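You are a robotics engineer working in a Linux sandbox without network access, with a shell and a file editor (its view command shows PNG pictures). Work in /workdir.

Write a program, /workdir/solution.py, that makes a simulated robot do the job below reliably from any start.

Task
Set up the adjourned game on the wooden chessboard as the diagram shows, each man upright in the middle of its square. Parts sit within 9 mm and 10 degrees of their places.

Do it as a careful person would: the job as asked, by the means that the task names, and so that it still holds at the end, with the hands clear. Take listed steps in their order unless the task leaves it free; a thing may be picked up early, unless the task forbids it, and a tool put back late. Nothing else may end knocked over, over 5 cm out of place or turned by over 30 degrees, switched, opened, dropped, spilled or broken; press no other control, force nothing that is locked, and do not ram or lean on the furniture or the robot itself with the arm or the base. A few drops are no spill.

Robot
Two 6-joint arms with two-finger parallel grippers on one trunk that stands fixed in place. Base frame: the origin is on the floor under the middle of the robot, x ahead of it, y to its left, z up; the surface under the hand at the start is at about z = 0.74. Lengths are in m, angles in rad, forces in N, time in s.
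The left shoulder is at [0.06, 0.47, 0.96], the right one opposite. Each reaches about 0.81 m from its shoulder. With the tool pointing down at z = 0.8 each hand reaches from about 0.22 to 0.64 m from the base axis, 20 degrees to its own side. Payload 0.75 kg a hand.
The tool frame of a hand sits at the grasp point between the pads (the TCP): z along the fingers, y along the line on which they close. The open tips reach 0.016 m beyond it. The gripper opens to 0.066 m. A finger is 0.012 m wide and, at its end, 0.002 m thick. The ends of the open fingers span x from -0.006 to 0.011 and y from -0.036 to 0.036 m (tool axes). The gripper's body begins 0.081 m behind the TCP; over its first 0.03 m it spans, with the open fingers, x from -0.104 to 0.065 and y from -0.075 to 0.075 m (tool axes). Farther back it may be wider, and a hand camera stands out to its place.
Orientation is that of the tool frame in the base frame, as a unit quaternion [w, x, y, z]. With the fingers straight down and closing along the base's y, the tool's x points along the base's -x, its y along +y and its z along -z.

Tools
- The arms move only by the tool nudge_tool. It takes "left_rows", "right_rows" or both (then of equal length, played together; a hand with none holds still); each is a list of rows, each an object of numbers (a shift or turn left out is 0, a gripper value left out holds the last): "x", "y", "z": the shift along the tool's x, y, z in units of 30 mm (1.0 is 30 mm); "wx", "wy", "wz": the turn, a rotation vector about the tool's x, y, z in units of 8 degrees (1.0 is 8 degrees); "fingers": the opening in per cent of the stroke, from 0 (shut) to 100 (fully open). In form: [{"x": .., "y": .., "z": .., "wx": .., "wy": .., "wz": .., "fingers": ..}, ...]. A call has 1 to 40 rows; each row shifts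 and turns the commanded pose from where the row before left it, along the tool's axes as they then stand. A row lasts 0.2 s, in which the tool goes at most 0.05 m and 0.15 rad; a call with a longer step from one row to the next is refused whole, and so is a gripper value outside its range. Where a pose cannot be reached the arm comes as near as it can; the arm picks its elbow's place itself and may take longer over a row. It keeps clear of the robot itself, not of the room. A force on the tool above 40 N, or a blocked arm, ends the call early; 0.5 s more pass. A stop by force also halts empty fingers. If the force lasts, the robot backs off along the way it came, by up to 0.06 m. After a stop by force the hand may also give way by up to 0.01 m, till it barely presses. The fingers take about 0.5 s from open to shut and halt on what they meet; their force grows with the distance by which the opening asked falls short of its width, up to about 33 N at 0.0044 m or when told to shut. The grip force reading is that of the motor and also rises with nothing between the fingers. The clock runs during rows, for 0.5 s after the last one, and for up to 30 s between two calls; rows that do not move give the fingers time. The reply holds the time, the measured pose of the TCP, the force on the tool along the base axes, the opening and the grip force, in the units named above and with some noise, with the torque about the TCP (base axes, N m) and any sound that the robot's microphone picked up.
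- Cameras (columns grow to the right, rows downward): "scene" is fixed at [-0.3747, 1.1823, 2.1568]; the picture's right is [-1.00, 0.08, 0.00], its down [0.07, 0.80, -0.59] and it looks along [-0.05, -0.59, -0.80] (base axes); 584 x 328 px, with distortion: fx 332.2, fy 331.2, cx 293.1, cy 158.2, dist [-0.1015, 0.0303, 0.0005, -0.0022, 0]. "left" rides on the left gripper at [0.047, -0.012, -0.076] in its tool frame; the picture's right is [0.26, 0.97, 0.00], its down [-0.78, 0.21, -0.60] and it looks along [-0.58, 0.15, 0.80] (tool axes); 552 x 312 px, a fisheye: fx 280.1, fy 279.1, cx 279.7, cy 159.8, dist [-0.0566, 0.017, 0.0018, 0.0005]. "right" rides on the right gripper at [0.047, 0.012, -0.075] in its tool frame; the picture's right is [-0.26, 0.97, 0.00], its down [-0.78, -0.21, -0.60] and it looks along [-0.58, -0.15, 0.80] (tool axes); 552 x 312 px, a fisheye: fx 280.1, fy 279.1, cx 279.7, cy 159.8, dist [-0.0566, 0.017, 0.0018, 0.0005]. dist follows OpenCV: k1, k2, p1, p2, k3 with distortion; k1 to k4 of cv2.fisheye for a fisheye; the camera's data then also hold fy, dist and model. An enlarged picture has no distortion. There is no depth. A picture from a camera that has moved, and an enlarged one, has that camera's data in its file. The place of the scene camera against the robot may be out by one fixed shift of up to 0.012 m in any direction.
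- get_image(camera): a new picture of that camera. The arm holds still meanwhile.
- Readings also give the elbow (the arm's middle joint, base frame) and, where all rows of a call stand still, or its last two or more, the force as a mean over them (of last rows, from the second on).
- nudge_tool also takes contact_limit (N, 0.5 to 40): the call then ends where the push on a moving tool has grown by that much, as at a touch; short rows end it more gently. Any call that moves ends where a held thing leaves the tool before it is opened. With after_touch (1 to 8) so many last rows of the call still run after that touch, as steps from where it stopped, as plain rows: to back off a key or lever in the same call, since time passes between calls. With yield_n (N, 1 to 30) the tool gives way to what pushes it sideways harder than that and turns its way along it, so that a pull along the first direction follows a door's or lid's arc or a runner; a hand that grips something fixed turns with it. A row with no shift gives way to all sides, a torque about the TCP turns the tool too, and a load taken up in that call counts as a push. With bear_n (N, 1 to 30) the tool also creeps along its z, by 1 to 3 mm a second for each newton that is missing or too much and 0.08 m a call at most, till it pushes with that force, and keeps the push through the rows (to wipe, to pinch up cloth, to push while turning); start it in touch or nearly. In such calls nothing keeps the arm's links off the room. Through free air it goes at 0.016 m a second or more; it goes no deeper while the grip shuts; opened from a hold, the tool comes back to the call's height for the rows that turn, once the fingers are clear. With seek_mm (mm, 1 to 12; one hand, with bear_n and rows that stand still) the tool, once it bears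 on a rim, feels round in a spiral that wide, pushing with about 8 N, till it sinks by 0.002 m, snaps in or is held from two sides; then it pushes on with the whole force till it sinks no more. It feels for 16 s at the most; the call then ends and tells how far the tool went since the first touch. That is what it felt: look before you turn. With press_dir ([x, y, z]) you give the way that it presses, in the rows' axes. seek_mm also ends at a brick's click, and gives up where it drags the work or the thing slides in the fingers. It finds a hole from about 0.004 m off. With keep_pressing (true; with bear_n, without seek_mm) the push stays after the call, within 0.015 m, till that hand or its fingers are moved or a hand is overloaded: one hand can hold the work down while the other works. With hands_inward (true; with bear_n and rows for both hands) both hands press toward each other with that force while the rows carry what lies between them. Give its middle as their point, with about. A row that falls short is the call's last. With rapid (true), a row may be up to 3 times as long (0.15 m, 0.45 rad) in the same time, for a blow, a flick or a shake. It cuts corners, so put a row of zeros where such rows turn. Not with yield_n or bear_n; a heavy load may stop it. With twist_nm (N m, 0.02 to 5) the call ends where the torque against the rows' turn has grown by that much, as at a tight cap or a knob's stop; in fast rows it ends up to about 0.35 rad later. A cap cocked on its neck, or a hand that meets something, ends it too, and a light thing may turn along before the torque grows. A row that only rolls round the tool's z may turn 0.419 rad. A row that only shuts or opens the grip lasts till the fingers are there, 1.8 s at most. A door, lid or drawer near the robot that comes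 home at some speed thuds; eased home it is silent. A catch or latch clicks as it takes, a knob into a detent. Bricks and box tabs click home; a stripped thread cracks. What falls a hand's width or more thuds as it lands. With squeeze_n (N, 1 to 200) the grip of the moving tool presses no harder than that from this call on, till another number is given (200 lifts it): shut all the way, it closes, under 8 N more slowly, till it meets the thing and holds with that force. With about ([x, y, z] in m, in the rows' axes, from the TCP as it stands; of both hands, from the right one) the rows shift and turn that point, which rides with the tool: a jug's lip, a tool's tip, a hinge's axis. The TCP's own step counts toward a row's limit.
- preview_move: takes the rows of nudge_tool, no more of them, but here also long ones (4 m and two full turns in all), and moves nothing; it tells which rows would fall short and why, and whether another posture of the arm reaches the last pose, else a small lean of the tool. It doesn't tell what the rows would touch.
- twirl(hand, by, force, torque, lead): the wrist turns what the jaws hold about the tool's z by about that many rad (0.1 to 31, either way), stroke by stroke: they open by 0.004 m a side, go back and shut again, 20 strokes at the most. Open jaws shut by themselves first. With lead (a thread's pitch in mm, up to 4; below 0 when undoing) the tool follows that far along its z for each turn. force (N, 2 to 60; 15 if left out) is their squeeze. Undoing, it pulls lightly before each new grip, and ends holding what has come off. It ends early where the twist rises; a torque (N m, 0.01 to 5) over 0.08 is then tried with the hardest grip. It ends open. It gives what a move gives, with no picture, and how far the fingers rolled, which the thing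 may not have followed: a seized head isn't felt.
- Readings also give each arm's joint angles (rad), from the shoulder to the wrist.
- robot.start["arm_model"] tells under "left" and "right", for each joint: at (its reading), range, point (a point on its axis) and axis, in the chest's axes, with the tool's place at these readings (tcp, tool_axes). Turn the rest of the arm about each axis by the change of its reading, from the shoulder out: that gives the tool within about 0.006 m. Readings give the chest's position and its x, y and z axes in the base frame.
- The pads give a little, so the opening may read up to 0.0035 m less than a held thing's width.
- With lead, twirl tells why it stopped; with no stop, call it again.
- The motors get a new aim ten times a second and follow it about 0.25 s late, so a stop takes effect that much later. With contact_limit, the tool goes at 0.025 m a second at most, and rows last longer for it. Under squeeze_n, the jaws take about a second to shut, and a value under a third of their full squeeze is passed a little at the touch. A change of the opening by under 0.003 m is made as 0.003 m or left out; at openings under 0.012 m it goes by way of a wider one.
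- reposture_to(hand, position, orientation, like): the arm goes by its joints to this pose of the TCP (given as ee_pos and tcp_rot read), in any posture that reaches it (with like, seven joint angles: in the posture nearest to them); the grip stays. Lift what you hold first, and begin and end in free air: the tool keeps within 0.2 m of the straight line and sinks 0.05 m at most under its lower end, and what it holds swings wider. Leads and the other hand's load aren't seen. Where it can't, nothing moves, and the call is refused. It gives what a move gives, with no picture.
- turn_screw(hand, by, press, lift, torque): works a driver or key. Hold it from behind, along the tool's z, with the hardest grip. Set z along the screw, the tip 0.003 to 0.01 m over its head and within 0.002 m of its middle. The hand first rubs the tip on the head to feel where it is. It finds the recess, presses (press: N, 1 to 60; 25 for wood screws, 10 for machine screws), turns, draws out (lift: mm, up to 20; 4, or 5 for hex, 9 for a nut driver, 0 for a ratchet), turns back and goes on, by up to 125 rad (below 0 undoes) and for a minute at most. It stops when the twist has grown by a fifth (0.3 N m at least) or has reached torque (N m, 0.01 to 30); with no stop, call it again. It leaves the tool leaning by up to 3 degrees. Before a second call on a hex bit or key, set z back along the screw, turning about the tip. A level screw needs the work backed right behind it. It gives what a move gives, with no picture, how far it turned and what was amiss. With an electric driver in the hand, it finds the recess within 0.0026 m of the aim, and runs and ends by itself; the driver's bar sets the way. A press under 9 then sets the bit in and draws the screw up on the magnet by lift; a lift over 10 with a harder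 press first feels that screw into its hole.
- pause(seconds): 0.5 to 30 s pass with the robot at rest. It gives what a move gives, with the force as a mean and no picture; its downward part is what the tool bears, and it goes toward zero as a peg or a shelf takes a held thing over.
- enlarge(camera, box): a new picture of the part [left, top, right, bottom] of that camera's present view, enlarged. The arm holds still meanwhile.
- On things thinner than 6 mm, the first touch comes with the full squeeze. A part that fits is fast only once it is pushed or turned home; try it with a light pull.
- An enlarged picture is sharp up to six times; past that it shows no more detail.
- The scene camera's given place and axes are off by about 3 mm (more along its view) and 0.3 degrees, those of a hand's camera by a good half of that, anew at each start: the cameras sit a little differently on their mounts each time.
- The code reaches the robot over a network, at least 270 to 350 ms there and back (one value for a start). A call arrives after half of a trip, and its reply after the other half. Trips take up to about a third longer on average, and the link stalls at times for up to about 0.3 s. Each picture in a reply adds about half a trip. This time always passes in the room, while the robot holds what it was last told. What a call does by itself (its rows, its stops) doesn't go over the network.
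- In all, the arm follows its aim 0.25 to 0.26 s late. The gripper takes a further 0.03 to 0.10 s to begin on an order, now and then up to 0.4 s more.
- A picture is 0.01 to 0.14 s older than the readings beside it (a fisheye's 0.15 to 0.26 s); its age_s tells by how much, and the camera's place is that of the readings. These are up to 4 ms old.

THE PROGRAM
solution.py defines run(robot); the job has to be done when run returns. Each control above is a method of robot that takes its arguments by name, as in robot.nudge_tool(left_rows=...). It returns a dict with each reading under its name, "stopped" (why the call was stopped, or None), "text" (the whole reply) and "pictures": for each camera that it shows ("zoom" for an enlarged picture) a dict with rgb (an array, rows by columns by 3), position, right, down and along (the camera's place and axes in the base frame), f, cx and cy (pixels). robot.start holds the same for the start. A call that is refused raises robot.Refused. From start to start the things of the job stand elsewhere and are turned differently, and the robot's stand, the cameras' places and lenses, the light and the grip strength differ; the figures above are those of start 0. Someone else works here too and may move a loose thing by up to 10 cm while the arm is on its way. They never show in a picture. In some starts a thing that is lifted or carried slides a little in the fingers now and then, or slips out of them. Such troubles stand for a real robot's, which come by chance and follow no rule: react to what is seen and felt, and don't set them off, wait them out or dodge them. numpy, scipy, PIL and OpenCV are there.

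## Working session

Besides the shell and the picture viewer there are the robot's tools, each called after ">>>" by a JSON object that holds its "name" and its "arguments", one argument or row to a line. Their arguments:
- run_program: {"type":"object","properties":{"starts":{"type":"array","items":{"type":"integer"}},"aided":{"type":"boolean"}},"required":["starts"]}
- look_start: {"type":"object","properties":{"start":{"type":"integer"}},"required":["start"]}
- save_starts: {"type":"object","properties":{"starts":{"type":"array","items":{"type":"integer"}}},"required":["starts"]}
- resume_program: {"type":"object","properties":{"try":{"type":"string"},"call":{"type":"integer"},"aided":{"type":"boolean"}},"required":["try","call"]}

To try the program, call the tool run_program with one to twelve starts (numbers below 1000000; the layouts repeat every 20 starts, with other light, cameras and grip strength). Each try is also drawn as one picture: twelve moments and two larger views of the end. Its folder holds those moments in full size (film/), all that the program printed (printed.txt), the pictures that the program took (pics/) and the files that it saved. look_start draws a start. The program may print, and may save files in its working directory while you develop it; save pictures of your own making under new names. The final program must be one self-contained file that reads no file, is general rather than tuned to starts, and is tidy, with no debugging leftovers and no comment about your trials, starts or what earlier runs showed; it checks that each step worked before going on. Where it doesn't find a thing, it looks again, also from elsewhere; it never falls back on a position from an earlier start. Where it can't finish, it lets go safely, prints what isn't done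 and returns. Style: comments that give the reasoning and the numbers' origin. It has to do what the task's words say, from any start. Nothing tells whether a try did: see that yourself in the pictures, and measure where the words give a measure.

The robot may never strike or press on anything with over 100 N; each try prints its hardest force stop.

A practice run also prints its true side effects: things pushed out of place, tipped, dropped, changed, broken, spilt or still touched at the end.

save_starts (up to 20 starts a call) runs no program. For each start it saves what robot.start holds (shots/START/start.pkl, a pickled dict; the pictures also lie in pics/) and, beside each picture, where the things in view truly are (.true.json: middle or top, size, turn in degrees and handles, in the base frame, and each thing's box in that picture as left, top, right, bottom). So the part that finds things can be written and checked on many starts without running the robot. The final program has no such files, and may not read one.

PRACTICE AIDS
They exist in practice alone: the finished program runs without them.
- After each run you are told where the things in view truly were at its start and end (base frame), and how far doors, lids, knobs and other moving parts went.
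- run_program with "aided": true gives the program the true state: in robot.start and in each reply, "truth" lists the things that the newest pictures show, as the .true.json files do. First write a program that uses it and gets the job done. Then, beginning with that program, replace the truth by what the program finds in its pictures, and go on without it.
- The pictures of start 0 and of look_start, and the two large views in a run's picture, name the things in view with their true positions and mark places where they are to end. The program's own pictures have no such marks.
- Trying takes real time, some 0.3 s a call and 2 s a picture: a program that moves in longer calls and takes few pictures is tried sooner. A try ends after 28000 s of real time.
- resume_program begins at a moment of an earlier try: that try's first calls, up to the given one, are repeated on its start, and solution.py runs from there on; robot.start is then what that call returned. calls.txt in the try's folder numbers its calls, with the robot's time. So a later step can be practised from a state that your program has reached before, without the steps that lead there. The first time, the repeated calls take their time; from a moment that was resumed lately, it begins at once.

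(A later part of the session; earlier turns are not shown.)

View /workdir/out/a.png

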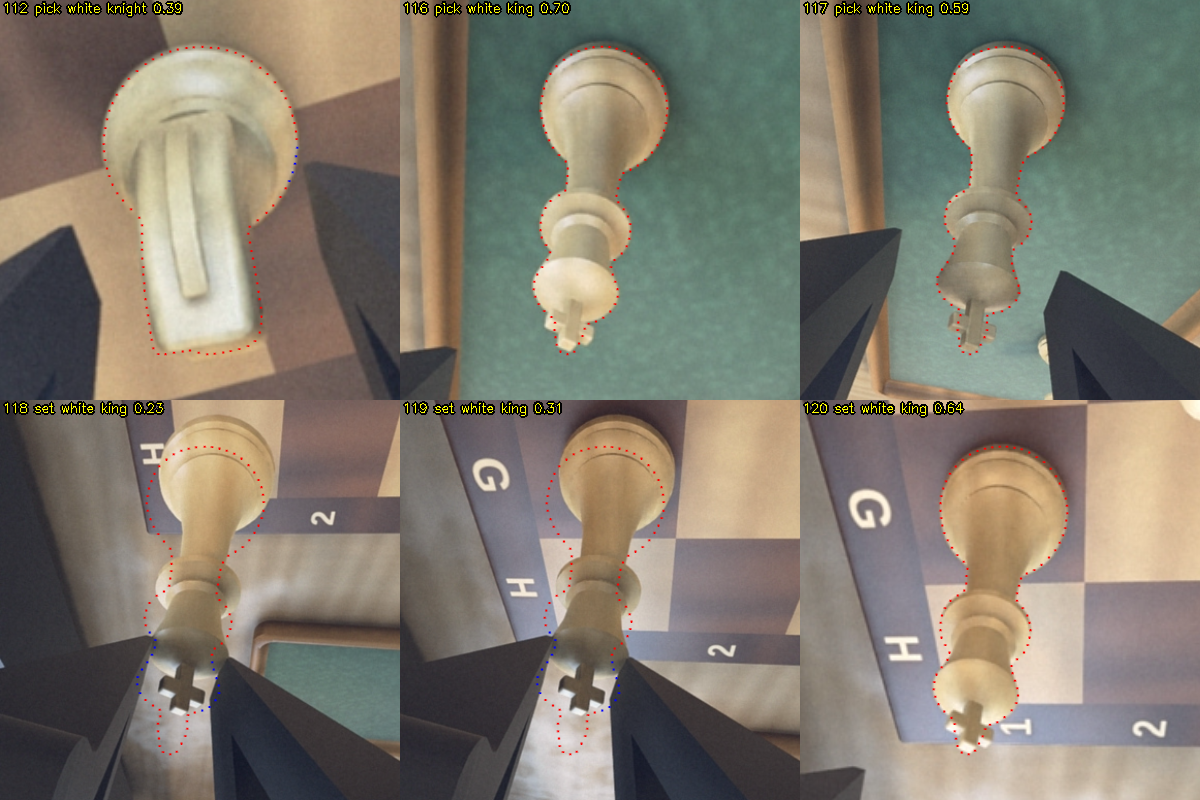

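```bash
cd /workdir && cat src/10_geometry.py src/20_view.py src/30_arm.py
```

```text
"""Sets up the chess position that the diagram shows on the wooden board.

1. Each hand's camera sights the board from several poses. That places the board and
   tells how the real arm differs from its readings.
2. The position is read off the diagram, and the men are told by their outlines.
3. Each man is carried by his head, above all others. Pictures check him before the grip,
   in the hand and after he is let go. A man who has been moved or has fallen is looked
   for again and stood up.
4. The job ends when a fresh look at the whole board shows nothing left to do.

Lengths are in metres, angles in radians and places in the base frame, unless said otherwise.
"""

import collections
import copy
import itertools

import cv2
import numpy as np
from scipy import ndimage, optimize
from scipy.spatial.transform import Rotation

MM = 0.001
DEG = np.pi / 180
UP = np.array([0.0, 0.0, 1.0])


class Trouble(Exception):
    """A step did not work; the text tells what was seen or felt."""


# A fit to a useless picture may break down; that too is just a step that didn't work.
SETBACKS = (Trouble, cv2.error, np.linalg.LinAlgError)


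# ---------------------------------------------------------------------------
# Geometry
# ---------------------------------------------------------------------------

def turn(vector):
    """The rotation matrix of a rotation vector."""
    return cv2.Rodrigues(np.asarray(vector, float))[0]


def turn_vector(rot):
    return Rotation.from_matrix(rot).as_rotvec()


def norm(v):
    return np.linalg.norm(v, axis=-1)


def apart(a, b):
    """The distance as seen from above."""
    return norm((a - b)[..., :2])


def unit(v):
    return v / (norm(v)[..., None] + 1e-12)


def wrap(angle):
    return (angle + np.pi) % (2 * np.pi) - np.pi


def level(heading):
    """The level unit vector that points along this heading."""
    return np.array([np.cos(heading), np.sin(heading), 0.0])


def heading_of(v):
    return np.arctan2(v[1], v[0])


def angle_about(axis, a, b):
    """The turn about an axis that brings a into line with b."""
    return np.arctan2(np.linalg.det([axis, a, b]), a @ b - (axis @ a) * (axis @ b))


def hand_axes(heading, lean):
    """Tool axes with the fingers closing along a level line.

    The hand's camera faces along the heading, and the fingertips swing that
    way from straight down by the lean.
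    """
    return turn(UP * heading) @ turn([0, -lean, 0]) @ np.diag([-1.0, 1.0, -1.0])


class Pose:
    """A place and axes; `a @ b` chains poses or carries points out of a's frame."""

    def __init__(self, pos=(0, 0, 0), rot=np.eye(3)):
        self.pos, self.rot = np.array(pos, float), np.array(rot, float)

    def __matmul__(self, other):
        if isinstance(other, Pose):
            return Pose(self @ other.pos, self.rot @ other.rot)
        return np.asarray(other, float) @ self.rot.T + self.pos

    def inverse(self):
        return Pose(-self.pos @ self.rot, self.rot.T)

    def shifted(self, by):
        return Pose(self.pos + by, self.rot)

    def spun(self, angle):
        return Pose(self.pos, self.rot @ turn(UP * angle))

    def step_to(self, other):
        """The shift and turn (base axes) that lead to the other pose."""
        return np.r_[other.pos - self.pos, turn_vector(other.rot @ self.rot.T)]

    def stepped(self, step):
        return Pose(self.pos + step[:3], turn(step[3:]) @ self.rot)


def swing(point, vector):
    """The motion that turns by a rotation vector about a point."""
    rot = turn(vector)
    return Pose(point - rot @ point, rot)


def flat_grid(xs, ys):
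    """Points in the plane z = 0: one row for each y."""
    return np.stack([*np.meshgrid(xs, ys), np.zeros((len(ys), len(xs)))], axis=-1)


def level_grid(half, step):
    """Shifts that fill a level square."""
    line = (np.arange(round(2 * half / step)) + 0.5) * step - half
    return flat_grid(line, line).reshape(-1, 3)


def rectangle(half_x, half_y):
    """Points 3 mm apart along the sides of a level rectangle."""
    corners = flat_grid([-half_x, half_x], [-half_y, half_y]).reshape(4, 3)[[0, 1, 3, 2, 0]]
    return np.concatenate([np.linspace(a, b, int(norm(b - a) / (3 * MM)))
                           for a, b in zip(corners, corners[1:])])


def sample(image, pixels):
    """The image's values at pixel places of any array shape, interpolated."""
    flat = np.asarray(pixels, np.float32).reshape(-1, 2)
    table = np.zeros((len(flat) // 256 + 1, 256, 2), np.float32)    # remap takes no very long rows
    table.reshape(-1, 2)[:len(flat)] = flat
    values = cv2.remap(image, table, None, cv2.INTER_LINEAR, borderMode=cv2.BORDER_REPLICATE)
    channels = image.shape[2:]
    return values.reshape(-1, *channels)[:len(flat)].reshape(np.shape(pixels)[:-1] + channels)


def mapped(homography, points):
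    full = np.asarray(points, float) @ homography[:, :2].T + homography[:, 2]
    return full[..., :2] / full[..., 2:]


# ---------------------------------------------------------------------------
# Pictures and chequered patterns in them
# ---------------------------------------------------------------------------

def hulls(sections):
    """The outlines of a body's convex parts, one between each two of its cross-sections."""
    whole = np.rint(sections).astype(np.int32)
    return [cv2.convexHull(whole[i:i + 2].reshape(-1, 2)) for i in range(len(whole) - 1)]


def clearness(across, along):
    """From 0 to 1, by the squared slopes of colour across a line and along it.

    It is a half for an edge 16 degrees askew, or as faint as a picture's grain.
    """
    return across / (across + 12 * along + 0.006 ** 2)


def slopes_of_colour(rgb):
    """How brightness and two hues change along x and along y: six channels.

    Logarithms make an edge in the shade count like one in the light; adding
    a quarter of the range first keeps the grain in dark parts small. Hue is
    grainier than brightness, but a shadow doesn't change it.
    """
    mix = np.float32([[1, 1, 1], [5, -5, 0], [2.5, 2.5, -5]]) / 3
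    colour = cv2.GaussianBlur(cv2.transform(np.log(rgb + 60), mix), (0, 0), 1.2)
    return np.dstack([cv2.Sobel(colour, cv2.CV_32F, *order) / 8 for order in ((1, 0), (0, 1))])


def edge_maps(slopes):
    """For 12 directions of the normal: how clear an edge there is within a few pixels."""
    by_x, by_y = slopes[..., :3], slopes[..., 3:]
    xx, xy, yy = (by_x * by_x).sum(axis=2), (by_x * by_y).sum(axis=2), (by_y * by_y).sum(axis=2)
    disc = cv2.getStructuringElement(cv2.MORPH_ELLIPSE, (7, 7))
    maps = []
    for angle in np.arange(12) * np.pi / 12:
        x, y, _ = level(angle).tolist()
        across = np.maximum(xx * x * x + 2 * xy * x * y + yy * y * y, 0)
        beside = [np.roll(across, (side * round(y), side * round(x)), (0, 1)) for side in (-1, 1)]
        edges = (across >= np.maximum(*beside)) * clearness(across, xx + yy - across)
        maps.append(cv2.blur(cv2.dilate(edges, disc), (3, 3)))
    return np.array(maps)


class View:
    """An enlarged picture (so without distortion) and where it was taken from."""

    def __init__(self, picture, pose):
        self.rgb = np.asarray(picture["rgb"], np.float32)
        self.gray = self.rgb.mean(axis=2)
        self.slopes_of_colour = slopes_of_colour(self.rgb)
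        self.edge_maps = edge_maps(self.slopes_of_colour)
        self.focal = picture["f"]
        self.centre = np.array([picture["cx"], picture["cy"]])
        self.pose = pose
        # 1 where the picture shows the room, 0 at its rim and on the fingers.
        self.clear = np.zeros(self.gray.shape, np.float32)
        self.clear[3:-3, 3:-3] = 1

    def project(self, points):
        local = (np.asarray(points) - self.pose.pos) @ self.pose.rot
        return self.centre + self.focal * local[..., :2] / np.maximum(local[..., 2:], MM)

    def slopes(self, points, about):
        """How the points' pixels change as they shift, and turn about a point: n x 2 x 6."""
        small, ways = 1e-5, np.eye(3)[:, None]
        changes = np.r_[ways + 0 * points, np.cross(ways, points - about)]
        return (self.project(points + small * changes) - self.project(points)).transpose(1, 2, 0) / small

    def on_level(self, pixels, z):
        """Where the rays through these pixels meet the level plane at height z."""
        flat = (np.asarray(pixels) - self.centre) / self.focal
        rays = flat @ self.pose.rot[:, :2].T + self.pose.rot[:, 2]
        return self.pose.pos + rays * (z - self.pose.pos[2]) / np.minimum(rays[..., 2:], -1e-3)

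    def shows(self, points):
        return sample(self.clear, self.project(points)) > 0.99

    def hide(self, sections, margin):
        """Marks a body with these cross-sections, and a margin (rad) round it, as not seen."""
        for hull in hulls(np.clip(self.project(sections), -2e4, 2e4)):
            cv2.fillConvexPoly(self.clear, hull, 0)
            cv2.polylines(self.clear, [hull], True, 0, int(2 * margin * self.focal) + 1)

    def without(self, men):
        """The same picture with these men marked as not seen."""
        view = copy.copy(self)
        view.clear = self.clear.copy()
        for man in men:
            if self.shows(man.points).any():
                view.hide(man.pose @ man.kind.sections, margin=0.005)
        return view

    def plane_pose(self, points, pixels):
        """The pose, in the camera's frame, of a plane with these points on it."""
        lens = np.array([[self.focal, 0, self.centre[0]], [0, self.focal, self.centre[1]], [0, 0, 1]])
        points = np.c_[points, np.zeros(len(points))]
        _, rot, pos = cv2.solvePnP(points, pixels, lens, None, flags=cv2.SOLVEPNP_SQPNP)
        rot, pos = cv2.solvePnPRefineLM(points, pixels, lens, None, rot, pos)
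        return Pose(pos[:, 0], turn(rot))


def find_crossings(gray):
    """Points where four squares meet: their pixels and the two edges' directions."""
    # The brightness has a saddle there. Even faint ones are taken, as the diagram is pale.
    blurred = cv2.GaussianBlur(gray, (0, 0), 2.0)
    xx, yy, xy = (cv2.Sobel(blurred, cv2.CV_32F, *order) for order in ((2, 0), (0, 2), (1, 1)))
    saddle = np.sqrt(np.maximum(xy * xy - xx * yy, 0))[6:-6, 6:-6]
    rows, columns = np.nonzero((saddle == cv2.dilate(saddle, np.ones((7, 7)))) & (saddle > 0.8))
    strongest = np.argsort(-saddle[rows, columns])[:2500]
    if len(strongest) == 0:
        return np.zeros((3, 0, 2))
    soft = cv2.GaussianBlur(gray, (0, 0), 1.0)
    pixels = np.float32(np.c_[columns, rows][strongest, None] + 6)
    until = (cv2.TERM_CRITERIA_COUNT + cv2.TERM_CRITERIA_EPS, 20, 0.01)
    pixels = cv2.cornerSubPix(soft, pixels, (4, 4), (-1, -1), until)[:, 0].astype(float)
    # A ring round a true crossing looks the same after half a turn, and
    # changes once from dark to light in that half.
    angles = np.arange(32) * np.pi / 16
    ring = sample(soft, pixels[:, None] + 5 * np.c_[np.cos(angles), np.sin(angles)])
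    even, odd = ring[:, :16] + ring[:, 16:], ring[:, :16] - ring[:, 16:]
    even -= (even.max(axis=1, keepdims=True) + even.min(axis=1, keepdims=True)) / 2
    after = np.roll(even, -1, axis=1)
    rises, falls = (even <= 0) & (after > 0), (even > 0) & (after <= 0)
    contrast = even.std(axis=1)
    good = (norm(odd) / 4 < 0.35 * contrast) & (rises.sum(axis=1) == 1) & (contrast > 3)
    edges = []
    for change in (rises, falls):
        at = np.arange(len(pixels)), change.argmax(axis=1)
        angle = (at[1] + even[at] / (even[at] - after[at] + 1e-9)) * np.pi / 16
        edges.append(np.c_[np.cos(angle), np.sin(angle)][good])
    return pixels[good], edges[0], edges[1]


def first_square(seed, pixels, edges, free):
    """Four crossings round one square, anticlockwise as seen, or None."""
    offsets = pixels - pixels[seed]
    lengths, ways = norm(offsets), unit(offsets)
    near = []
    for own, other in (edges, edges[::-1]):
        # The next crossing along an edge has its dark and light sides swapped.
        in_line = np.minimum(np.abs(ways @ own[seed]), np.abs((ways * other).sum(axis=1)))
        choice = np.flatnonzero((in_line > np.cos(10 * DEG)) & free & (lengths > 9))
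        if len(choice) == 0:
            return None
        near.append(choice[lengths[choice].argmin()])
    if np.linalg.det(offsets[near]) > 0:
        near.reverse()
    misses = norm(offsets - offsets[near].sum(axis=0))
    corners = [seed, *near, misses.argmin()]
    if misses.min() > 0.3 * lengths[near].min() or len(set(corners)) < 4:
        return None
    return dict(zip([(0, 0), (1, 0), (0, 1), (1, 1)], corners))


def find_chequers(gray):
    """Each chequered patch as (whole-number places on its grid, pixels), largest first."""
    pixels, *edges = find_crossings(gray)
    free = np.ones(len(pixels), bool)
    patches = []
    for seed in range(len(pixels)):
        members = first_square(seed, pixels, edges, free) if free[seed] else None
        while members:
            places, chosen = np.array(list(members), float), list(members.values())
            # Crossings are found to 0.1 px; one that is 0.8 px off is a stray.
            method = cv2.RANSAC if len(chosen) >= 9 else 0
            homography, kept = cv2.findHomography(places, pixels[chosen], method, 0.8)
            if homography is None or abs(np.linalg.det(homography)) < 1e-6:
                break
            exact = mapped(np.linalg.inv(homography), pixels)
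            whole = np.rint(exact)
            beside = np.abs(whole[:, None] - places).max(axis=2).min(axis=1) <= (2 if method else 1)
            fits = free & beside & (np.abs(exact - whole).max(axis=1) < (0.06 if method else 0.1))
            grown = {**{tuple(whole[i]): i for i in np.flatnonzero(fits)}, **members}
            if len(grown) == len(members):
                kept = kept[:, 0] > 0
                if method and kept.sum() >= 9:
                    patches.append((places[kept], pixels[chosen][kept]))
                    free[chosen] = False
                break
            members = grown
    return sorted(patches, key=lambda patch: -len(patch[0]))


def grid_middle(places):
    """The middle one of a chessboard's 7 x 7 crossings, if the patch spans them all."""
    middle = []
    for along in places.T:
        lines, counts = np.unique(along, return_counts=True)
        lines = lines[counts >= 2]
        if len(lines) == 0 or np.ptp(lines) != 6:
            return None
        middle.append(lines[0] + 3)
    return np.array(middle)


# ---------------------------------------------------------------------------
# The hand's shape (tool axes)
# ---------------------------------------------------------------------------

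STROKE = 66 * MM
CAMERA_AT = np.array([47.15, 12.4, -75.55]) * MM    # the right one's; the left is its mirror
PAD = np.array([3.4, 0, 11.5]) * MM                 # the middle of the fingertips' grip
# A finger, measured in its camera's pictures. Each line has z, the span in x,
# and the span in y counted from the tip's inner face.
< truncated lines 363-403 >
... with its load, and friction stops it short by FRICTION (rad) and a
# share that grows with the load. Loads are counted as levers, in metres.
FRICTION = np.array([5, 3, 3, 2, 1, 5]) / 1000
FRICTION_BY_LOAD = 0.0155
SAG_BY_LOAD = np.array([0, 28, 36, 35, 32, 0]) / 1000


class Chain:
    """An arm's kinematics, with errors that make the real arm differ from the model.

    The errors are a small shift and turn before each joint and of the
    camera's mount (7 x 6 numbers), and each joint's give under its load (6).
    """

    def __init__(self, model, chest):
        self.zero = np.array(model["at"])[JOINTS]
        self.limits = np.array(model["range"])[JOINTS]
        self.limits[2, 1] = 2.62    # with the elbow folded farther, the arm meets itself
        self.points = chest @ np.array(model["point"])[JOINTS]
        self.axes = unit(np.array(model["axis"])[JOINTS] @ chest.rot.T)
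        tool_axes = Rotation.from_matrix(np.array(model["tool_axes"]).T).as_matrix()
        self.tool = chest @ Pose(model["tcp"], tool_axes)
        self.set_errors(np.zeros(48))

    def set_errors(self, errors):
        self.errors = errors
        *self.flaws, last = (swing(point, error[3:]).shifted(error[:3]) for point, error
                             in zip([*self.points, self.tool.pos], errors[:42].reshape(7, 6)))
        self.mount_flaw = self.tool.inverse() @ last @ self.tool

    def spread(self):
        """How large the errors may be, as a covariance.

        The robot's description speaks of 2 to 6 degrees and some millimetres:
        the degrees go to the joints' zeros, the millimetres to the arm's foot
        and the camera's mount, and the links between are nearly right.
        """
        loose, tight = np.repeat([3 * MM, 0.3 * DEG], 3), np.repeat([0.1 * MM, 0.03 * DEG], 3)
        spread = np.diag(np.r_[loose, np.tile(tight, 5), loose, [0.02] * 6] ** 2)
        for joint, (axis, size) in enumerate(zip(self.axes, [1, 1, 1, 3, 2, 2])):
            block = slice(6 * joint + 3, 6 * joint + 6)
            spread[block, block] += np.outer(axis, axis) * (size * DEG) ** 2
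        return spread

    def walk(self, angles):
        """The tool's pose; the turn and place of each joint and the tool; the joints' axes."""
        frame, rots, places = Pose(), [], []
        for flaw, point, axis, angle in zip(self.flaws, self.points, self.axes, angles - self.zero):
            frame = frame @ flaw
            rots.append(frame.rot)
            places.append(frame @ point)
            frame = frame @ swing(point, axis * angle)
        tool = frame @ self.tool
        axes = np.einsum("jab,jb->ja", rots, self.axes)
        return tool, np.array([*rots, frame.rot]), np.array([*places, tool.pos]), axes

    def loads(self, angles):
        """Each joint's lever to the hand's weight; the shoulder bears the elbow's too."""
        tool, _, places, axes = self.walk(angles)
        levers = (places[4] + tool.pos) / 2 - places[:6]
        levers[1] += places[2] - places[1]
        return axes[:, 1] * levers[:, 0] - axes[:, 0] * levers[:, 1]

    def state(self, angles):
        """The tool's pose and its derivatives by the joint angles and by the errors."""
        loads = self.loads(angles)
        tool, rots, places, axes = self.walk(angles + self.errors[42:] * loads)
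        by_angle = np.c_[np.cross(axes, tool.pos - places[:6]), axes].T
        by_flaw = np.zeros((6, 7, 6))
        by_flaw[:3, :, :3] = by_flaw[3:, :, 3:] = rots.transpose(1, 0, 2)
        by_flaw[:3, :, 3:] = np.cross(rots.transpose(0, 2, 1),
                                      (tool.pos - places)[:, None]).transpose(2, 0, 1)
        return tool, by_angle, np.c_[by_flaw.reshape(6, 42), by_angle * loads]

    def pose(self, angles):
        return self.walk(angles + self.errors[42:] * self.loads(angles))[0]

    def drawn_to(self, angles, pose, by_place, by_axes):
        """Joint angles between the given ones and those of a pose, weighted against 1."""
        tool, by_angle, _ = self.state(angles)
        weighted = by_angle.T * np.repeat([by_place, by_axes], 3) ** 2
        return angles + np.linalg.solve(weighted @ by_angle + np.eye(6), weighted @ tool.step_to(pose))

    def posture(self, goal, bend):
        """Roughly the joint angles at a pose, elbow up, or None.

        Elbow and wrist have to keep a bend (rad): where they are straight, a
        small step of the hand takes a wide swing of the joints.
        """
        axes, (shoulder, elbow, wrist) = self.axes, self.points[[1, 2, 4]]
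        motion = self.flaws[0].inverse() @ goal @ self.tool.inverse()
        upper, fore, reach = elbow - shoulder, wrist - elbow, motion @ wrist - shoulder
        stretch = (reach @ reach - upper @ upper - fore @ fore) / (2 * norm(upper) * norm(fore))
        if abs(stretch) > np.cos(bend):
            return None
        by = np.zeros(6)
        by[0] = angle_about(axes[0], wrist - shoulder, reach)
        by[2] = np.arccos(stretch) - angle_about(axes[2], upper, fore)
        by[1] = angle_about(axes[1], upper + turn(axes[2] * by[2]) @ fore, reach @ turn(axes[0] * by[0]))
        rest = turn(-axes[1] * (by[1] + by[2])) @ turn(-axes[0] * by[0]) @ motion.rot
        pitch = np.arccos(np.clip(axes[3] @ rest @ axes[5], -1, 1))
        by[4] = pitch - angle_about(axes[4], axes[3], axes[5])
        by[3] = angle_about(axes[3], turn(axes[4] * by[4]) @ axes[5], rest @ axes[5])
        by[5] = angle_about(axes[5], turn(axes[3] * by[3]) @ axes[4] @ rest, axes[4])
        by[1:] -= (self.errors.reshape(8, 6)[1:6, 3:] * axes[1:]).sum(axis=1)
        angles = wrap(self.zero + by)
        spare = np.minimum(angles - self.limits[:, 0], self.limits[:, 1] - angles).min()
        return angles if pitch > bend and spare > bend / 5 else None


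def camera_pose(picture):
    axes = np.c_[picture["right"], picture["down"], picture["along"]]
    return Pose(picture["position"], Rotation.from_matrix(axes).as_matrix())


class Arm:
    """One arm with its hand and camera. Its poses are true ones, not readings."""

    def __init__(self, robot, side):
        self.robot, self.side = robot, side
        self.other = None
        start = robot.start
        chest = Pose(start["chest position"], np.array(start["chest axes"]).T)
        self.as_read = Chain(start["arm_model"][side], chest)
        self.real = Chain(start["arm_model"][side], chest)
        self.shoulder = self.as_read.points[1]
        self.take_readings(start)
        # Rows count from the commanded pose, which no reading tells; this is our reckoning of it.
        self.command = self.as_read.pose(self.angles)
        self.command_doubt = np.full(6, 0.008 ** 2)    # a variance by joint: about sag and friction
        self.lens = start["pictures"][side]
        told = camera_pose(self.lens)
        self.told_mount = Pose(CAMERA_AT * [1, -np.sign(self.shoulder[1]), 1],
                               self.as_read.tool.rot.T @ told.rot)
        # The camera's told place is out by one fixed shift along the base axes.
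        self.told_shift = told.pos - (self.command @ self.told_mount).pos

    def take_readings(self, reply):
        w, x, y, z = reply[self.side + "_tcp_rot"]
        read = Pose(reply[self.side + "_ee_pos"], Rotation.from_quat([x, y, z, w]).as_matrix())
        angles = np.array(reply[self.side + "_joint angles"])[JOINTS]
        # The angles (to 0.5 mrad), the place (0.1 mm) and the axes (1 mrad)
        # are rounded apart, so together they tell more than each alone.
        self.angles = self.as_read.drawn_to(angles, read, 5, 0.5)
        self.opening = reply[self.side + "_opening"]
        # Friction shows mostly in the level forces; upward it feigns 2.5 N at most.
        self.touches = reply[self.side + "_contact_force"][2] > 4

    @property
    def pose(self):
        return self.real.pose(self.angles)

    @property
    def mount(self):
        return self.real.mount_flaw @ self.told_mount

    def outward(self, point):
        """The heading from the shoulder to a point."""
        return heading_of(point - self.shoulder)

    def reaches(self, pose, bend=0.28):
        return self.real.posture(pose, bend) is not None

    def line(self, start, goal, pace):
        """Joint angles, one set a row, that take the TCP straight to a pose, or None.

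        The wrist's joints go evenly, which keeps them from ever being
        straight; the other three keep the TCP on its line.
        """
        end = self.real.posture(goal, bend=0.15)
        if end is None:
            return None
        for _ in range(6):
            end = self.real.drawn_to(end, goal, 300, 100)
        first = self.real.pose(start).pos
        # 0.12 rad for a joint keeps the tool's turn near a row's limit.
        count = int(max(norm(goal.pos - first) / pace, np.abs(end - start).max() / 0.12)) + 1
        path = []
        for share in np.arange(1, count + 1) / count:
            angles = start + share * (end - start)
            for _ in range(4):
                tool, by_angle, _ = self.real.state(angles)
                miss = first + share * (goal.pos - first) - tool.pos
                angles[:3] += np.clip(np.linalg.solve(by_angle[:3, :3], miss), -0.3, 0.3)
            if norm(miss) > 2 * MM:
                return None
            path.append(angles)
        return path

    def send(self, rows, **options):
        try:
            reply = self.robot.nudge_tool(**{self.side + "_rows": rows}, **options)
        except self.robot.Refused as why:
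            return {"stopped": f"refused: {why}"}
        self.take_readings(reply)
        self.other.take_readings(reply)
        return reply

    def rows_for(self, commands):
        """Rows, each under 0.05 m and 0.15 rad, that lead the command through these joint angles."""
        rows, at = [], self.command
        for angles in commands:
            step = at.step_to(self.as_read.pose(angles))
            parts = int(max(norm(step[:3]) / 0.049, norm(step[3:]) / 0.148)) + 1
            for _ in range(parts):
                units = np.r_[step[:3] @ at.rot / 0.03, step[3:] @ at.rot / (8 * DEG)] / parts
                rows.append(dict(zip(("x", "y", "z", "wx", "wy", "wz"), map(float, units))))
                at = at.stepped(step / parts)
        return rows

    def command_for(self, angles, ways=0):
        """The command that lets joints going these ways (+1, -1) come to rest at these angles."""
        loads = self.as_read.loads(angles)
        return angles - SAG_BY_LOAD * loads + ways * (FRICTION + FRICTION_BY_LOAD * np.abs(loads))

    def follow(self, *legs, may_touch=False):
        """Goes along lists of joint angles, making up for the joints' sag and friction."""
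        commands, end = [], self.angles
        for leg in legs:
            steps = np.diff([end, *leg], axis=0)
            ways = np.clip(steps / 0.0006, -1, 1)    # less than that is the readings' rounding
            commands += [self.command_for(angles, way) for angles, way in zip(leg, ways)]
            commands.append(commands[-1])    # lets the joints catch up, so no corner is cut
            end = leg[-1]
        # The last row takes away the joints' lead, so that they don't creep on.
        eased = self.command_for(end)
        rows = self.rows_for([*commands, eased])
        for first in range(0, len(rows), 40):
            why = self.send(rows[first:first + 40])["stopped"]
            if why:
                break
        # Sag and friction leave a centimetre or two degrees at most.
        if why or norm(self.pose.step_to(self.real.pose(end)) / np.repeat([25 * MM, 5 * DEG], 3)) > 1:
            self.command = self.as_read.pose(self.command_for(self.angles))    # the robot resets it too
            self.command_doubt += 0.015 ** 2
            raise Trouble(f"the {self.side} arm didn't get there ({why or 'it fell short'})")
        # A Kalman filter corrects our reckoning by where the joints that moved freely came to rest.
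        # That scatters by 2 mrad, and more after a fast row; 0.7 mrad a call keeps it learning.
        self.command_doubt += 0.0007 ** 2
        free = (np.abs(ways[-1]) == 1) & (not (may_touch or self.touches))
        gain = free * self.command_doubt / (self.command_doubt + 0.002 ** 2 + (steps[-1] / 15) ** 2)
        self.command_doubt *= 1 - gain
        self.command = self.as_read.pose(eased + gain * np.clip(self.angles - end, -0.04, 0.04))

    def move(self, goal, pace=0.03, may_touch=False):
        """Goes straight to a pose, by at most `pace` metres a row."""
        path = self.line(self.angles, goal, pace)
        if path is None:
            raise Trouble(f"the {self.side} arm can't reach {goal.pos.round(3)}")
        self.follow(path, may_touch=may_touch)

    def settle(self, goal, within=1.2 * MM):
        """Goes slowly to a pose nearby, and again while the readings show a miss.

        A joint that sticks may jump past, so each try asks a little less. A
        hand that rests on something is not pushed on.
        """
        for attempt in range(9):
            allowed = 2.5 * MM if self.touches else within + attempt * 0.2 * MM
            if norm(self.pose @ PAD - goal @ PAD) < allowed:
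                return
            if self.touches and attempt > 1:
                break
            self.move(goal, pace=0.008)
        raise Trouble(f"the {self.side} hand stays short of {goal.pos.round(3)}")

    def set_fingers(self, opening, **options):
        self.send([{"fingers": float(np.clip(100 * opening / STROKE, 0, 100))}], **options)

    def look(self, at=None, width=1.3):
        """An enlarged picture about `width` rad across, toward a point or straight ahead."""
        lens, camera = self.lens, self.pose @ self.mount
        way = UP if at is None else unit(camera.inverse() @ at)
        # In a fisheye the distance from the picture's middle goes with the angle.
        middle = [lens["cx"], lens["cy"]] + lens["f"] * np.arccos(way[2]) * unit(way[:2])
        size = np.array(lens["rgb"].shape[1::-1])
        middle = np.clip(middle, 10, size - 10)
        half = np.minimum(lens["f"] * width / 2, np.minimum(middle, size - middle))
        box = [int(edge) for edge in np.r_[middle - half, middle + half]]
        try:
            return self.view_of(self.robot.enlarge(camera=self.side, box=box)["pictures"]["zoom"])
        except self.robot.Refused as why:
            raise Trouble(f"the {self.side} camera gave no picture ({why})") from why

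    def view_of(self, picture):
        # The picture's own pose is a fresher reading of the hand than the last move's.
        told = camera_pose(picture).shifted(-self.told_shift) @ self.told_mount.inverse()
        self.angles = self.as_read.drawn_to(self.angles, told, 20, 20)
        hand = self.pose
        view = View(picture, hand @ self.mount)
        for side in (-1, 1):
            view.hide(hand @ finger_corners(self.opening, side), margin=0.015)
        return view
```

```bash
cd /workdir && cat src/50_men.py src/55_table.py
```

```text
# ---------------------------------------------------------------------------
# The men, and how they are told by their outlines
# ---------------------------------------------------------------------------

class Kind:
    """The shape of one kind of man: z up from the middle of its foot, x to a knight's nose."""

    def __init__(self, name, radius, grip, turned, carved=()):
        self.name, self.radius, self.grip = name, radius * MM, grip * MM * UP
        foot = [(1.2, radius), (3.2, radius), (5.3, 0.93 * radius), (6.8, 0.85 * radius)]    # over a felt
        ring = np.array([level(angle) for angle in np.arange(32) * np.pi / 16])
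        boxy = np.sign(ring) * np.abs(ring) ** 0.5
        self.sections = MM * np.array(
            [ring * size + UP * z for z, size in foot + turned]
            + [boxy * [(front - back) / 2, 4.8, 0] + [(front + back) / 2, 0, z]
               for z, back, front in carved])
        heights = self.sections[:, 0, 2]
        self.height = heights[-1]
        self.middle = UP * self.height / 2
        self.points = self.sections[:, ::4].reshape(-1, 3)
        self.is_round = not carved
        # How it can rest on a level spot: on its foot, or on the foot's rim and its head.
        self.standing = [Pose().spun(k * 30 * DEG) for k in range(12 if carved else 1)]
        dip = np.arctan((self.radius - self.sections[2:, 8, 1]) / (heights[2:] - heights[1])).min()
        lying = Pose(UP * self.radius, turn([0, 90 * DEG + dip, 0]))
        self.lying = [Pose().spun(k * 10 * DEG) @ lying.spun(side * 90 * DEG)
                      for k in range(36) for side in ((-1, 1) if carved else (0,))]


# Measured in side views, in mm: the foot's radius, the height at which the
# head is widest (and so is gripped), and (height, radius) along the profile.
# The knight's flat head has (height, back, front).
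KINDS = {
    "K": Kind("king", 13.5, 52, [
        (8.3, 9.7), (12.5, 7), (19, 5.5), (27, 5), (35.4, 4.5), (35.6, 8.8), (37.1, 8.8), (41, 5.3),
        (47, 6.1), (52.3, 8), (53.6, 7.4), (55.8, 1.8), (61, 2.8), (65.8, 1.6)]),
    "Q": Kind("queen", 13, 50, [
        (8.3, 9.3), (12.5, 6.6), (18, 5.1), (26, 4.6), (33.2, 4.1), (33.4, 8.3), (34.9, 8.3), (39, 5),
        (45, 5.8), (50.2, 8.2), (52, 7.2), (52.4, 4.2), (54.3, 1.5), (56, 2.3), (58, 1)]),
    "R": Kind("rook", 12, 33, [
        (8, 8.3), (12, 7.4), (19, 6.9), (26.3, 6.5), (28, 8.4), (30, 9.2), (39, 9.1)]),
    "B": Kind("bishop", 12, 37, [
        (8.3, 8.4), (12, 5.8), (17, 4.4), (26, 3.7), (26.2, 7.3), (27.6, 7.3), (31, 3.9), (33.5, 5.6),
        (37, 6.2), (41, 5.1), (45.8, 1.7), (47.7, 2.1), (49.6, 1)]),
    "N": Kind("knight", 12, 27, [(7.3, 8.6), (10.8, 8.9)], [
        (11, -8, 8), (13, -8.4, 8), (19, -9.6, 5.3), (25.5, -10, 2.3), (26, -10, 11.5), (29.5, -9.7, 12.6),
        (36, -7.5, 7), (40, -4.5, 2.8), (44, 0.5, 2)]),
    "P": Kind("pawn", 10.5, 28, [
        (8.3, 7), (12, 4.8), (20.4, 3.5), (20.6, 6.4), (22, 6.4), (23.4, 3.2), (25.5, 5.4),
        (28.4, 6.1), (31.5, 5.3), (33.6, 3), (34.3, 1)]),
}


CELLS = np.linspace(-3, 3, 37)    # places across an outline, in units of the search's width
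# Steps for `fit` to try, from none to long ones, spread by a fixed draw.
STEPS = np.random.default_rng(0).normal(size=(900, 6)) * np.linspace(0, 1, 900)[:, None] ** 0.3


def outline(view, kind, pose, count=96):
    """Points spread along a man's outline: pixels, outward normals and places in the room."""
    points = pose @ kind.sections
    pixels = view.project(points)
    flat = pixels.reshape(-1, 2)
    scale = 250 / np.ptp(flat, axis=0).max()
    canvas = np.zeros((256, 256), np.uint8)
    for hull in hulls((pixels - flat.min(axis=0)) * scale + 2):
        cv2.fillConvexPoly(canvas, hull, 1)
    line = max(cv2.findContours(canvas, cv2.RETR_EXTERNAL, cv2.CHAIN_APPROX_NONE)[0], key=len)
    line = ndimage.gaussian_filter1d(line[:, 0].astype(float), 2.5, axis=0, mode="wrap")
    chosen = np.arange(count) * len(line) // count
    normals = unit(line[chosen + 1] - line[chosen - 1]) @ [[0, 1], [-1, 0]]
    line = (line[chosen] - 2) / scale + flat.min(axis=0)
    nearest = (line @ flat.T - (flat ** 2).sum(axis=1) / 2).argmax(axis=1)
    return line, normals, points.reshape(-1, 3)[nearest]


def edges_across(view, pixels, normals, reach):
    """Edges that run along an outline within reach (px): their offsets, and clearness from 0 to 1."""
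    steps = np.arange(-int(reach) - 2, int(reach) + 3)
    slopes = sample(view.slopes_of_colour, pixels[:, None] + steps[:, None] * normals[:, None])
    by_x, by_y = slopes[..., :3], slopes[..., 3:]
    x, y = normals.T[..., None, None]
    across, along = norm(by_x * x + by_y * y), norm(by_x * y - by_y * x)[:, 1:-1]
    before, here, after = across[:, :-2], across[:, 1:-1], across[:, 2:]
    peak = (here > before) & (here >= after)
    offsets = steps[1:-1] + peak * (after - before) / np.maximum(2 * (2 * here - before - after), 1e-9)
    return offsets, peak * clearness(here ** 2, along ** 2)


def edge_gains(view, kind, pose, width):
    """For each outline point in sight: what it gains by moving to each of CELLS, and its slopes."""
    pixels, normals, points = outline(view, kind, pose)
    width = max(width * view.focal / norm(pose @ kind.middle - view.pose.pos), 0.8)
    offsets, clear = edges_across(view, pixels, normals, 3 * width)
    near = np.exp(-((offsets[..., None] - CELLS * width) / max(width / 2.5, 1.2)) ** 2 / 2)
    slopes = np.einsum("na,nab->nb", normals, view.slopes(points, pose.pos)) / width
    seen = sample(view.clear, pixels) > 0.99
    return (clear[..., None] * near).max(axis=1)[seen], slopes[seen]


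def fit(views, kind, pose, freedom, reach=1.5 * MM):
    """Moves a man's model onto the edges in pictures, in ever finer steps.

    `freedom` has a row for each way in which it may move (shift, and turn
    about its foot), as long as the doubt about it. Gives a score, which is
    about the share of the outline in sight that lies on edges, and the pose.
    """
    moved = np.zeros(len(freedom))
    for width in np.geomspace(reach, 0.25 * MM, 3 + int(reach / MM)):
        parts = [edge_gains(view, kind, pose.stepped(moved @ freedom), width) for view in views]
        gains, slopes = (np.concatenate(part) for part in zip(*parts))
        slopes = slopes @ freedom.T
        # The steps are scaled to move the outline by about `width`, whichever way they go.
        spread = np.linalg.inv(slopes.T @ slopes / (len(slopes) + 1) + np.eye(len(moved)))
        steps = STEPS[:, :len(moved)] @ np.linalg.cholesky(spread / len(moved)).T
        reached = np.clip(np.rint(6 * steps @ slopes.T).astype(int) + 18, 0, 36)
        scores = gains[np.arange(len(gains)), reached].sum(axis=1)
        best = (scores - norm(moved + steps) ** 2).argmax()
        moved = moved + steps[best]
    # The 8 keeps a small scrap of outline from scoring high.
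    return scores[best] / (len(gains) + 8), pose.stepped(moved @ freedom)


def scan(views, kind, pose, shifts):
    """The best of many small shifts of a man, by a rough score: that score and the pose."""
    hits, seen = np.zeros((2, len(shifts)))
    for view in views:
        pixels, normals, points = outline(view, kind, pose, count=48)
        pixels = view.project(points + shifts[:, None]) + pixels - view.project(points)
        columns, rows = np.clip(pixels + 0.5, 0, np.array(view.gray.shape[::-1]) - 1).astype(int).T
        ways = np.rint(heading_of(normals.T) * 12 / np.pi).astype(int) % 12
        clear = view.clear[rows, columns]
        hits += (view.edge_maps[ways[:, None], rows, columns] * clear).sum(axis=0)
        seen += clear.sum(axis=0)
    scores = hits / (seen + 8)
    return scores.max(), pose.shifted(shifts[scores.argmax()])


def freedom_of(pose, pivot, shifts, turns=()):
    """Rows for `fit`: shifts, and turns about a point."""
    return np.array([np.r_[shift, 0, 0, 0] for shift in shifts]
                    + [np.r_[np.cross(way, pose.pos - pivot), way] for way in turns])


def best_of(results):
    """Of tuples that begin with a score, the one with the highest."""
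    return max(results, key=lambda result: result[0], default=None)


def tilt_of(pose):
    return np.arccos(np.clip(pose.rot[2, 2], -1, 1))


def is_lying(pose):
    return tilt_of(pose) > 20 * DEG


class Man:
    def __init__(self, letter, pose):
        self.letter, self.kind, self.pose = letter, KINDS[letter.upper()], pose

    def __str__(self):
        return ("white " if self.letter.isupper() else "black ") + self.kind.name

    @property
    def points(self):
        return self.pose @ self.kind.points

    @property
    def middle(self):
        return self.pose @ self.kind.middle

    def share_in(self, view):
        """How much of the man a picture would show, near enough to judge by."""
        return view.shows(self.points).mean() * (norm(self.middle - view.pose.pos) < 0.38)

    def looks_white(self, views):
        """Boxwood is bright and yellow: by this measure over 155, and the black men under 125."""
        inside = self.pose @ (self.kind.points * [0.6, 0.6, 0.95])
        red, _, blue = 1 + np.median(np.concatenate([
            sample(view.rgb, view.project(inside))[view.shows(inside)] for view in views]), axis=0)
        return red + 200 * np.log(red / blue) > 140

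    def refit(self, views, doubt=2 * MM):
        """Its score in the pictures and its pose there. One picture alone doesn't tell its height."""
        shifts = np.diag([doubt, doubt, 2 * MM])[:3 if len(views) > 1 else 2]
        turns = [UP * 15 * DEG] if is_lying(self.pose) or not self.kind.is_round else []
        if is_lying(self.pose) and len(views) > 1:    # one end may lie on a rim
            turns.append(np.cross(UP, self.pose.rot[:, 2]) * 8 * DEG)
        return fit(views, self.kind, self.pose, freedom_of(self.pose, self.middle, shifts, turns), doubt)


# ---------------------------------------------------------------------------
# What stands on the table
# ---------------------------------------------------------------------------

FELT_DEPTH = 8 * MM     # measured: a tray's floor lies this far below the board's top
# Measured: the felt is 230 x 110 mm, and the rim round it 6 mm thick and 10 mm high.
FELT_HALF = np.array([115, 55]) * MM
RIM = np.r_[rectangle(*FELT_HALF), rectangle(*FELT_HALF + 6 * MM)] + UP * 10 * MM
BOARD_SIDES = rectangle(BOARD_HALF, BOARD_HALF) - UP * 3 * MM
# The front edge of the platform that bears the arms, measured in pictures.
PLATFORM = flat_grid([0.125, 0.145, 0.165], np.arange(-0.6, 0.6, 0.01)).reshape(-1, 3) + UP * 0.83
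SEARCH_RADIUS = 0.16    # takes in a whole tray
# In his true place a man scores from 0.4 (white on a light square) to 0.9;
# wood grain, rims and shadows score up to 0.3.
SEEN = 0.34
STANDING = {letter: kind.standing for letter, kind in KINDS.items()}


class Table:
    """The men that have been seen, and what else the hands must keep off."""

    def __init__(self, board):
        self.board = board
        self.position = {}    # the diagram's letters by (file, rank)
        self.men = []
        self.fixtures = PLATFORM
        self.trays = []       # their poses
        self.phantoms = []    # places where a man seemed to be, and wasn't

    @property
    def top(self):
        return TABLE_Z + BOARD_THICK if self.board.pose is None else self.board.pose.pos[2]

    @property
    def missing(self):
        return collections.Counter(self.position.values()) - collections.Counter(m.letter for m in self.men)

    def others(self, man):
        return [other for other in self.men if other is not man]

    def man_on(self, square, within):
        """The man that belongs on a square if he stands this near its middle, else None."""
        return next((man for man in self.men
                     if man.letter == self.position[square] and not is_lying(man.pose)
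                     and apart(man.pose.pos, self.board.middle_of(square)) < within), None)

    def gap(self, hand, opening, man=None):
        """How near a hand at this pose comes to anything but the man that it deals with."""
        near = [other.points for other in self.others(man) if norm(other.pose.pos - hand.pos) < 0.25]
        if hand.pos[2] < self.top + 40 * MM:
            near += [self.board.pose @ BOARD_SIDES, *(tray @ RIM for tray in self.trays)]
        return min(gap_to_hand(hand.inverse() @ np.concatenate([self.fixtures, *near]), opening),
                   (hand @ box_corners(*BODY))[:, 2].min() - self.top)

    def room_at(self, spot, man):
        """How far a spot is from the other men, seen from above."""
        return min((apart(other.points, spot).min() for other in self.others(man)), default=1)

    def floors(self, spot, doubt):
        """Where a man may rest below a spot: on the board, else in a tray or on the table."""
        place = np.r_[spot[:2], self.top]
        beyond = np.abs(self.board.pose.inverse() @ place).max() - BOARD_HALF
        depths = [0] if beyond < doubt else []
        depths += [FELT_DEPTH, BOARD_THICK] if beyond > -doubt else []
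        return [place - UP * depth for depth in depths]

    def guesses(self, views, spot, radius, stances):
        """Unknown men whose outlines roughly fit the pictures. `stances` has poses to try, by letter."""
        views = [view.without(self.men) for view in views]
        tiles, shifts = level_grid(radius, 40 * MM), level_grid(20 * MM, 2 * MM)
        found = []
        for tile in spot + tiles[norm(tiles) < radius]:
            for place, (letter, poses) in itertools.product(self.floors(tile, 20 * MM), stances.items()):
                showing = [view for view in views if view.shows(place + 1.5 * shifts[::7]).any()]
                if len(showing) >= min(len(views), 2):
                    score, pose = best_of(scan(showing, KINDS[letter], pose.shifted(place), shifts)
                                          for pose in poses)
                    found.append((score, Man(letter, pose)))
        found.sort(key=lambda guess: -guess[0])
        return [man for score, man in found[:120] if score > SEEN + 0.1]    # rough scores are higher

    def doubt_about(self, man):
        """What a score loses at a place that has misled before."""
        return 0.1 * sum(apart(man.middle, place) < 5 * MM for place in self.phantoms)

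    def admit(self, views, guesses, known=()):
        """Takes in the best fitting man again and again; the edges that he explains are used up."""
        queue = [(np.inf, None, man) for man in [*known, *guesses]]
        rest = [view.without(self.men) for view in views]
        while queue:
            queue.sort(key=lambda entry: entry[0])
            _, judged_at, man = queue.pop()
            if judged_at == len(self.men):
                if not is_lying(man.pose):
                    man.pose.pos = min(self.floors(man.pose.pos, MM), key=lambda p: norm(p - man.pose.pos))
                self.men.append(man)
                rest = [view.without([man]) for view in rest]
            elif man in known or sum(man.share_in(view) for view in rest) > 1.1:
                score, man.pose = man.refit(rest)
                if man not in known:
                    man.letter = man.letter.upper() if man.looks_white(views) else man.letter.lower()
                # It speaks for a man that he was there before, and against him that he is one too many.
                score += 0.06 * (man in known) - 0.12 * (man.letter not in self.missing)
                score -= self.doubt_about(man)
                if score > SEEN:
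                    queue.append((score, len(self.men), man))

    def find_trays(self, views, spot):
        """Notes the trays that are wholly in sight, by their green felt."""
        floor = spot - UP * FELT_DEPTH + level_grid(0.25, 2 * MM)
        felt = np.zeros(len(floor), np.uint8)
        for view in views:
            red, green, blue = np.log(sample(view.rgb, view.project(floor)) + 20).T
            felt |= (green > red + 0.1) & (2 * green > red + blue + 0.1) & view.shows(floor)
        felt = cv2.medianBlur(felt.reshape(250, 250), 3)
        for patch in cv2.findContours(felt, cv2.RETR_EXTERNAL, cv2.CHAIN_APPROX_NONE)[0]:
            middle, size, angle = cv2.minAreaRect(patch)
            if np.allclose(np.sort(size)[::-1] * 2 * MM, 2 * FELT_HALF, atol=8 * MM):
                tray = Pose(floor[0] + np.r_[middle, 0] * 2 * MM).spun((angle + 90 * np.argmax(size)) * DEG)
                self.trays = [tray] + [other for other in self.trays if apart(other.pos, tray.pos) > 0.12]

    def find_standing(self, views, spot):
        """Brings the list of men up to date round a spot."""
        known = [man for man in self.men if apart(man.middle, spot) < SEARCH_RADIUS
                 and sum(man.share_in(view.without(self.others(man))) for view in views) > 1.5]
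        self.men = [man for man in self.men if man not in known]
        self.admit(views, self.guesses(views, spot, SEARCH_RADIUS, STANDING), known)

    def find_fallen(self, views, spot):
        """Looks for the missing men as lying, unless so many miss that a tray must be elsewhere."""
        if self.missing.total() < 6:
            stances = {letter.upper(): KINDS[letter.upper()].lying for letter in self.missing}
            self.admit(views, self.guesses(views, spot, SEARCH_RADIUS, stances))

    def check_room(self, view, spot):
        """Makes sure that nobody has put a man close to where the hand is about to go down.

        One picture alone is misled more easily than several, so it needs a higher score.
        """
        rest = view.without(self.men)
        for man in self.guesses([view], spot, 40 * MM, STANDING):
            if man.share_in(rest) > 0.4 and man.refit([rest])[0] - self.doubt_about(man) > SEEN + 0.14:
                self.phantoms.append(man.middle)
                raise Trouble(f"something seems to stand at {man.pose.pos.round(3)}")
```

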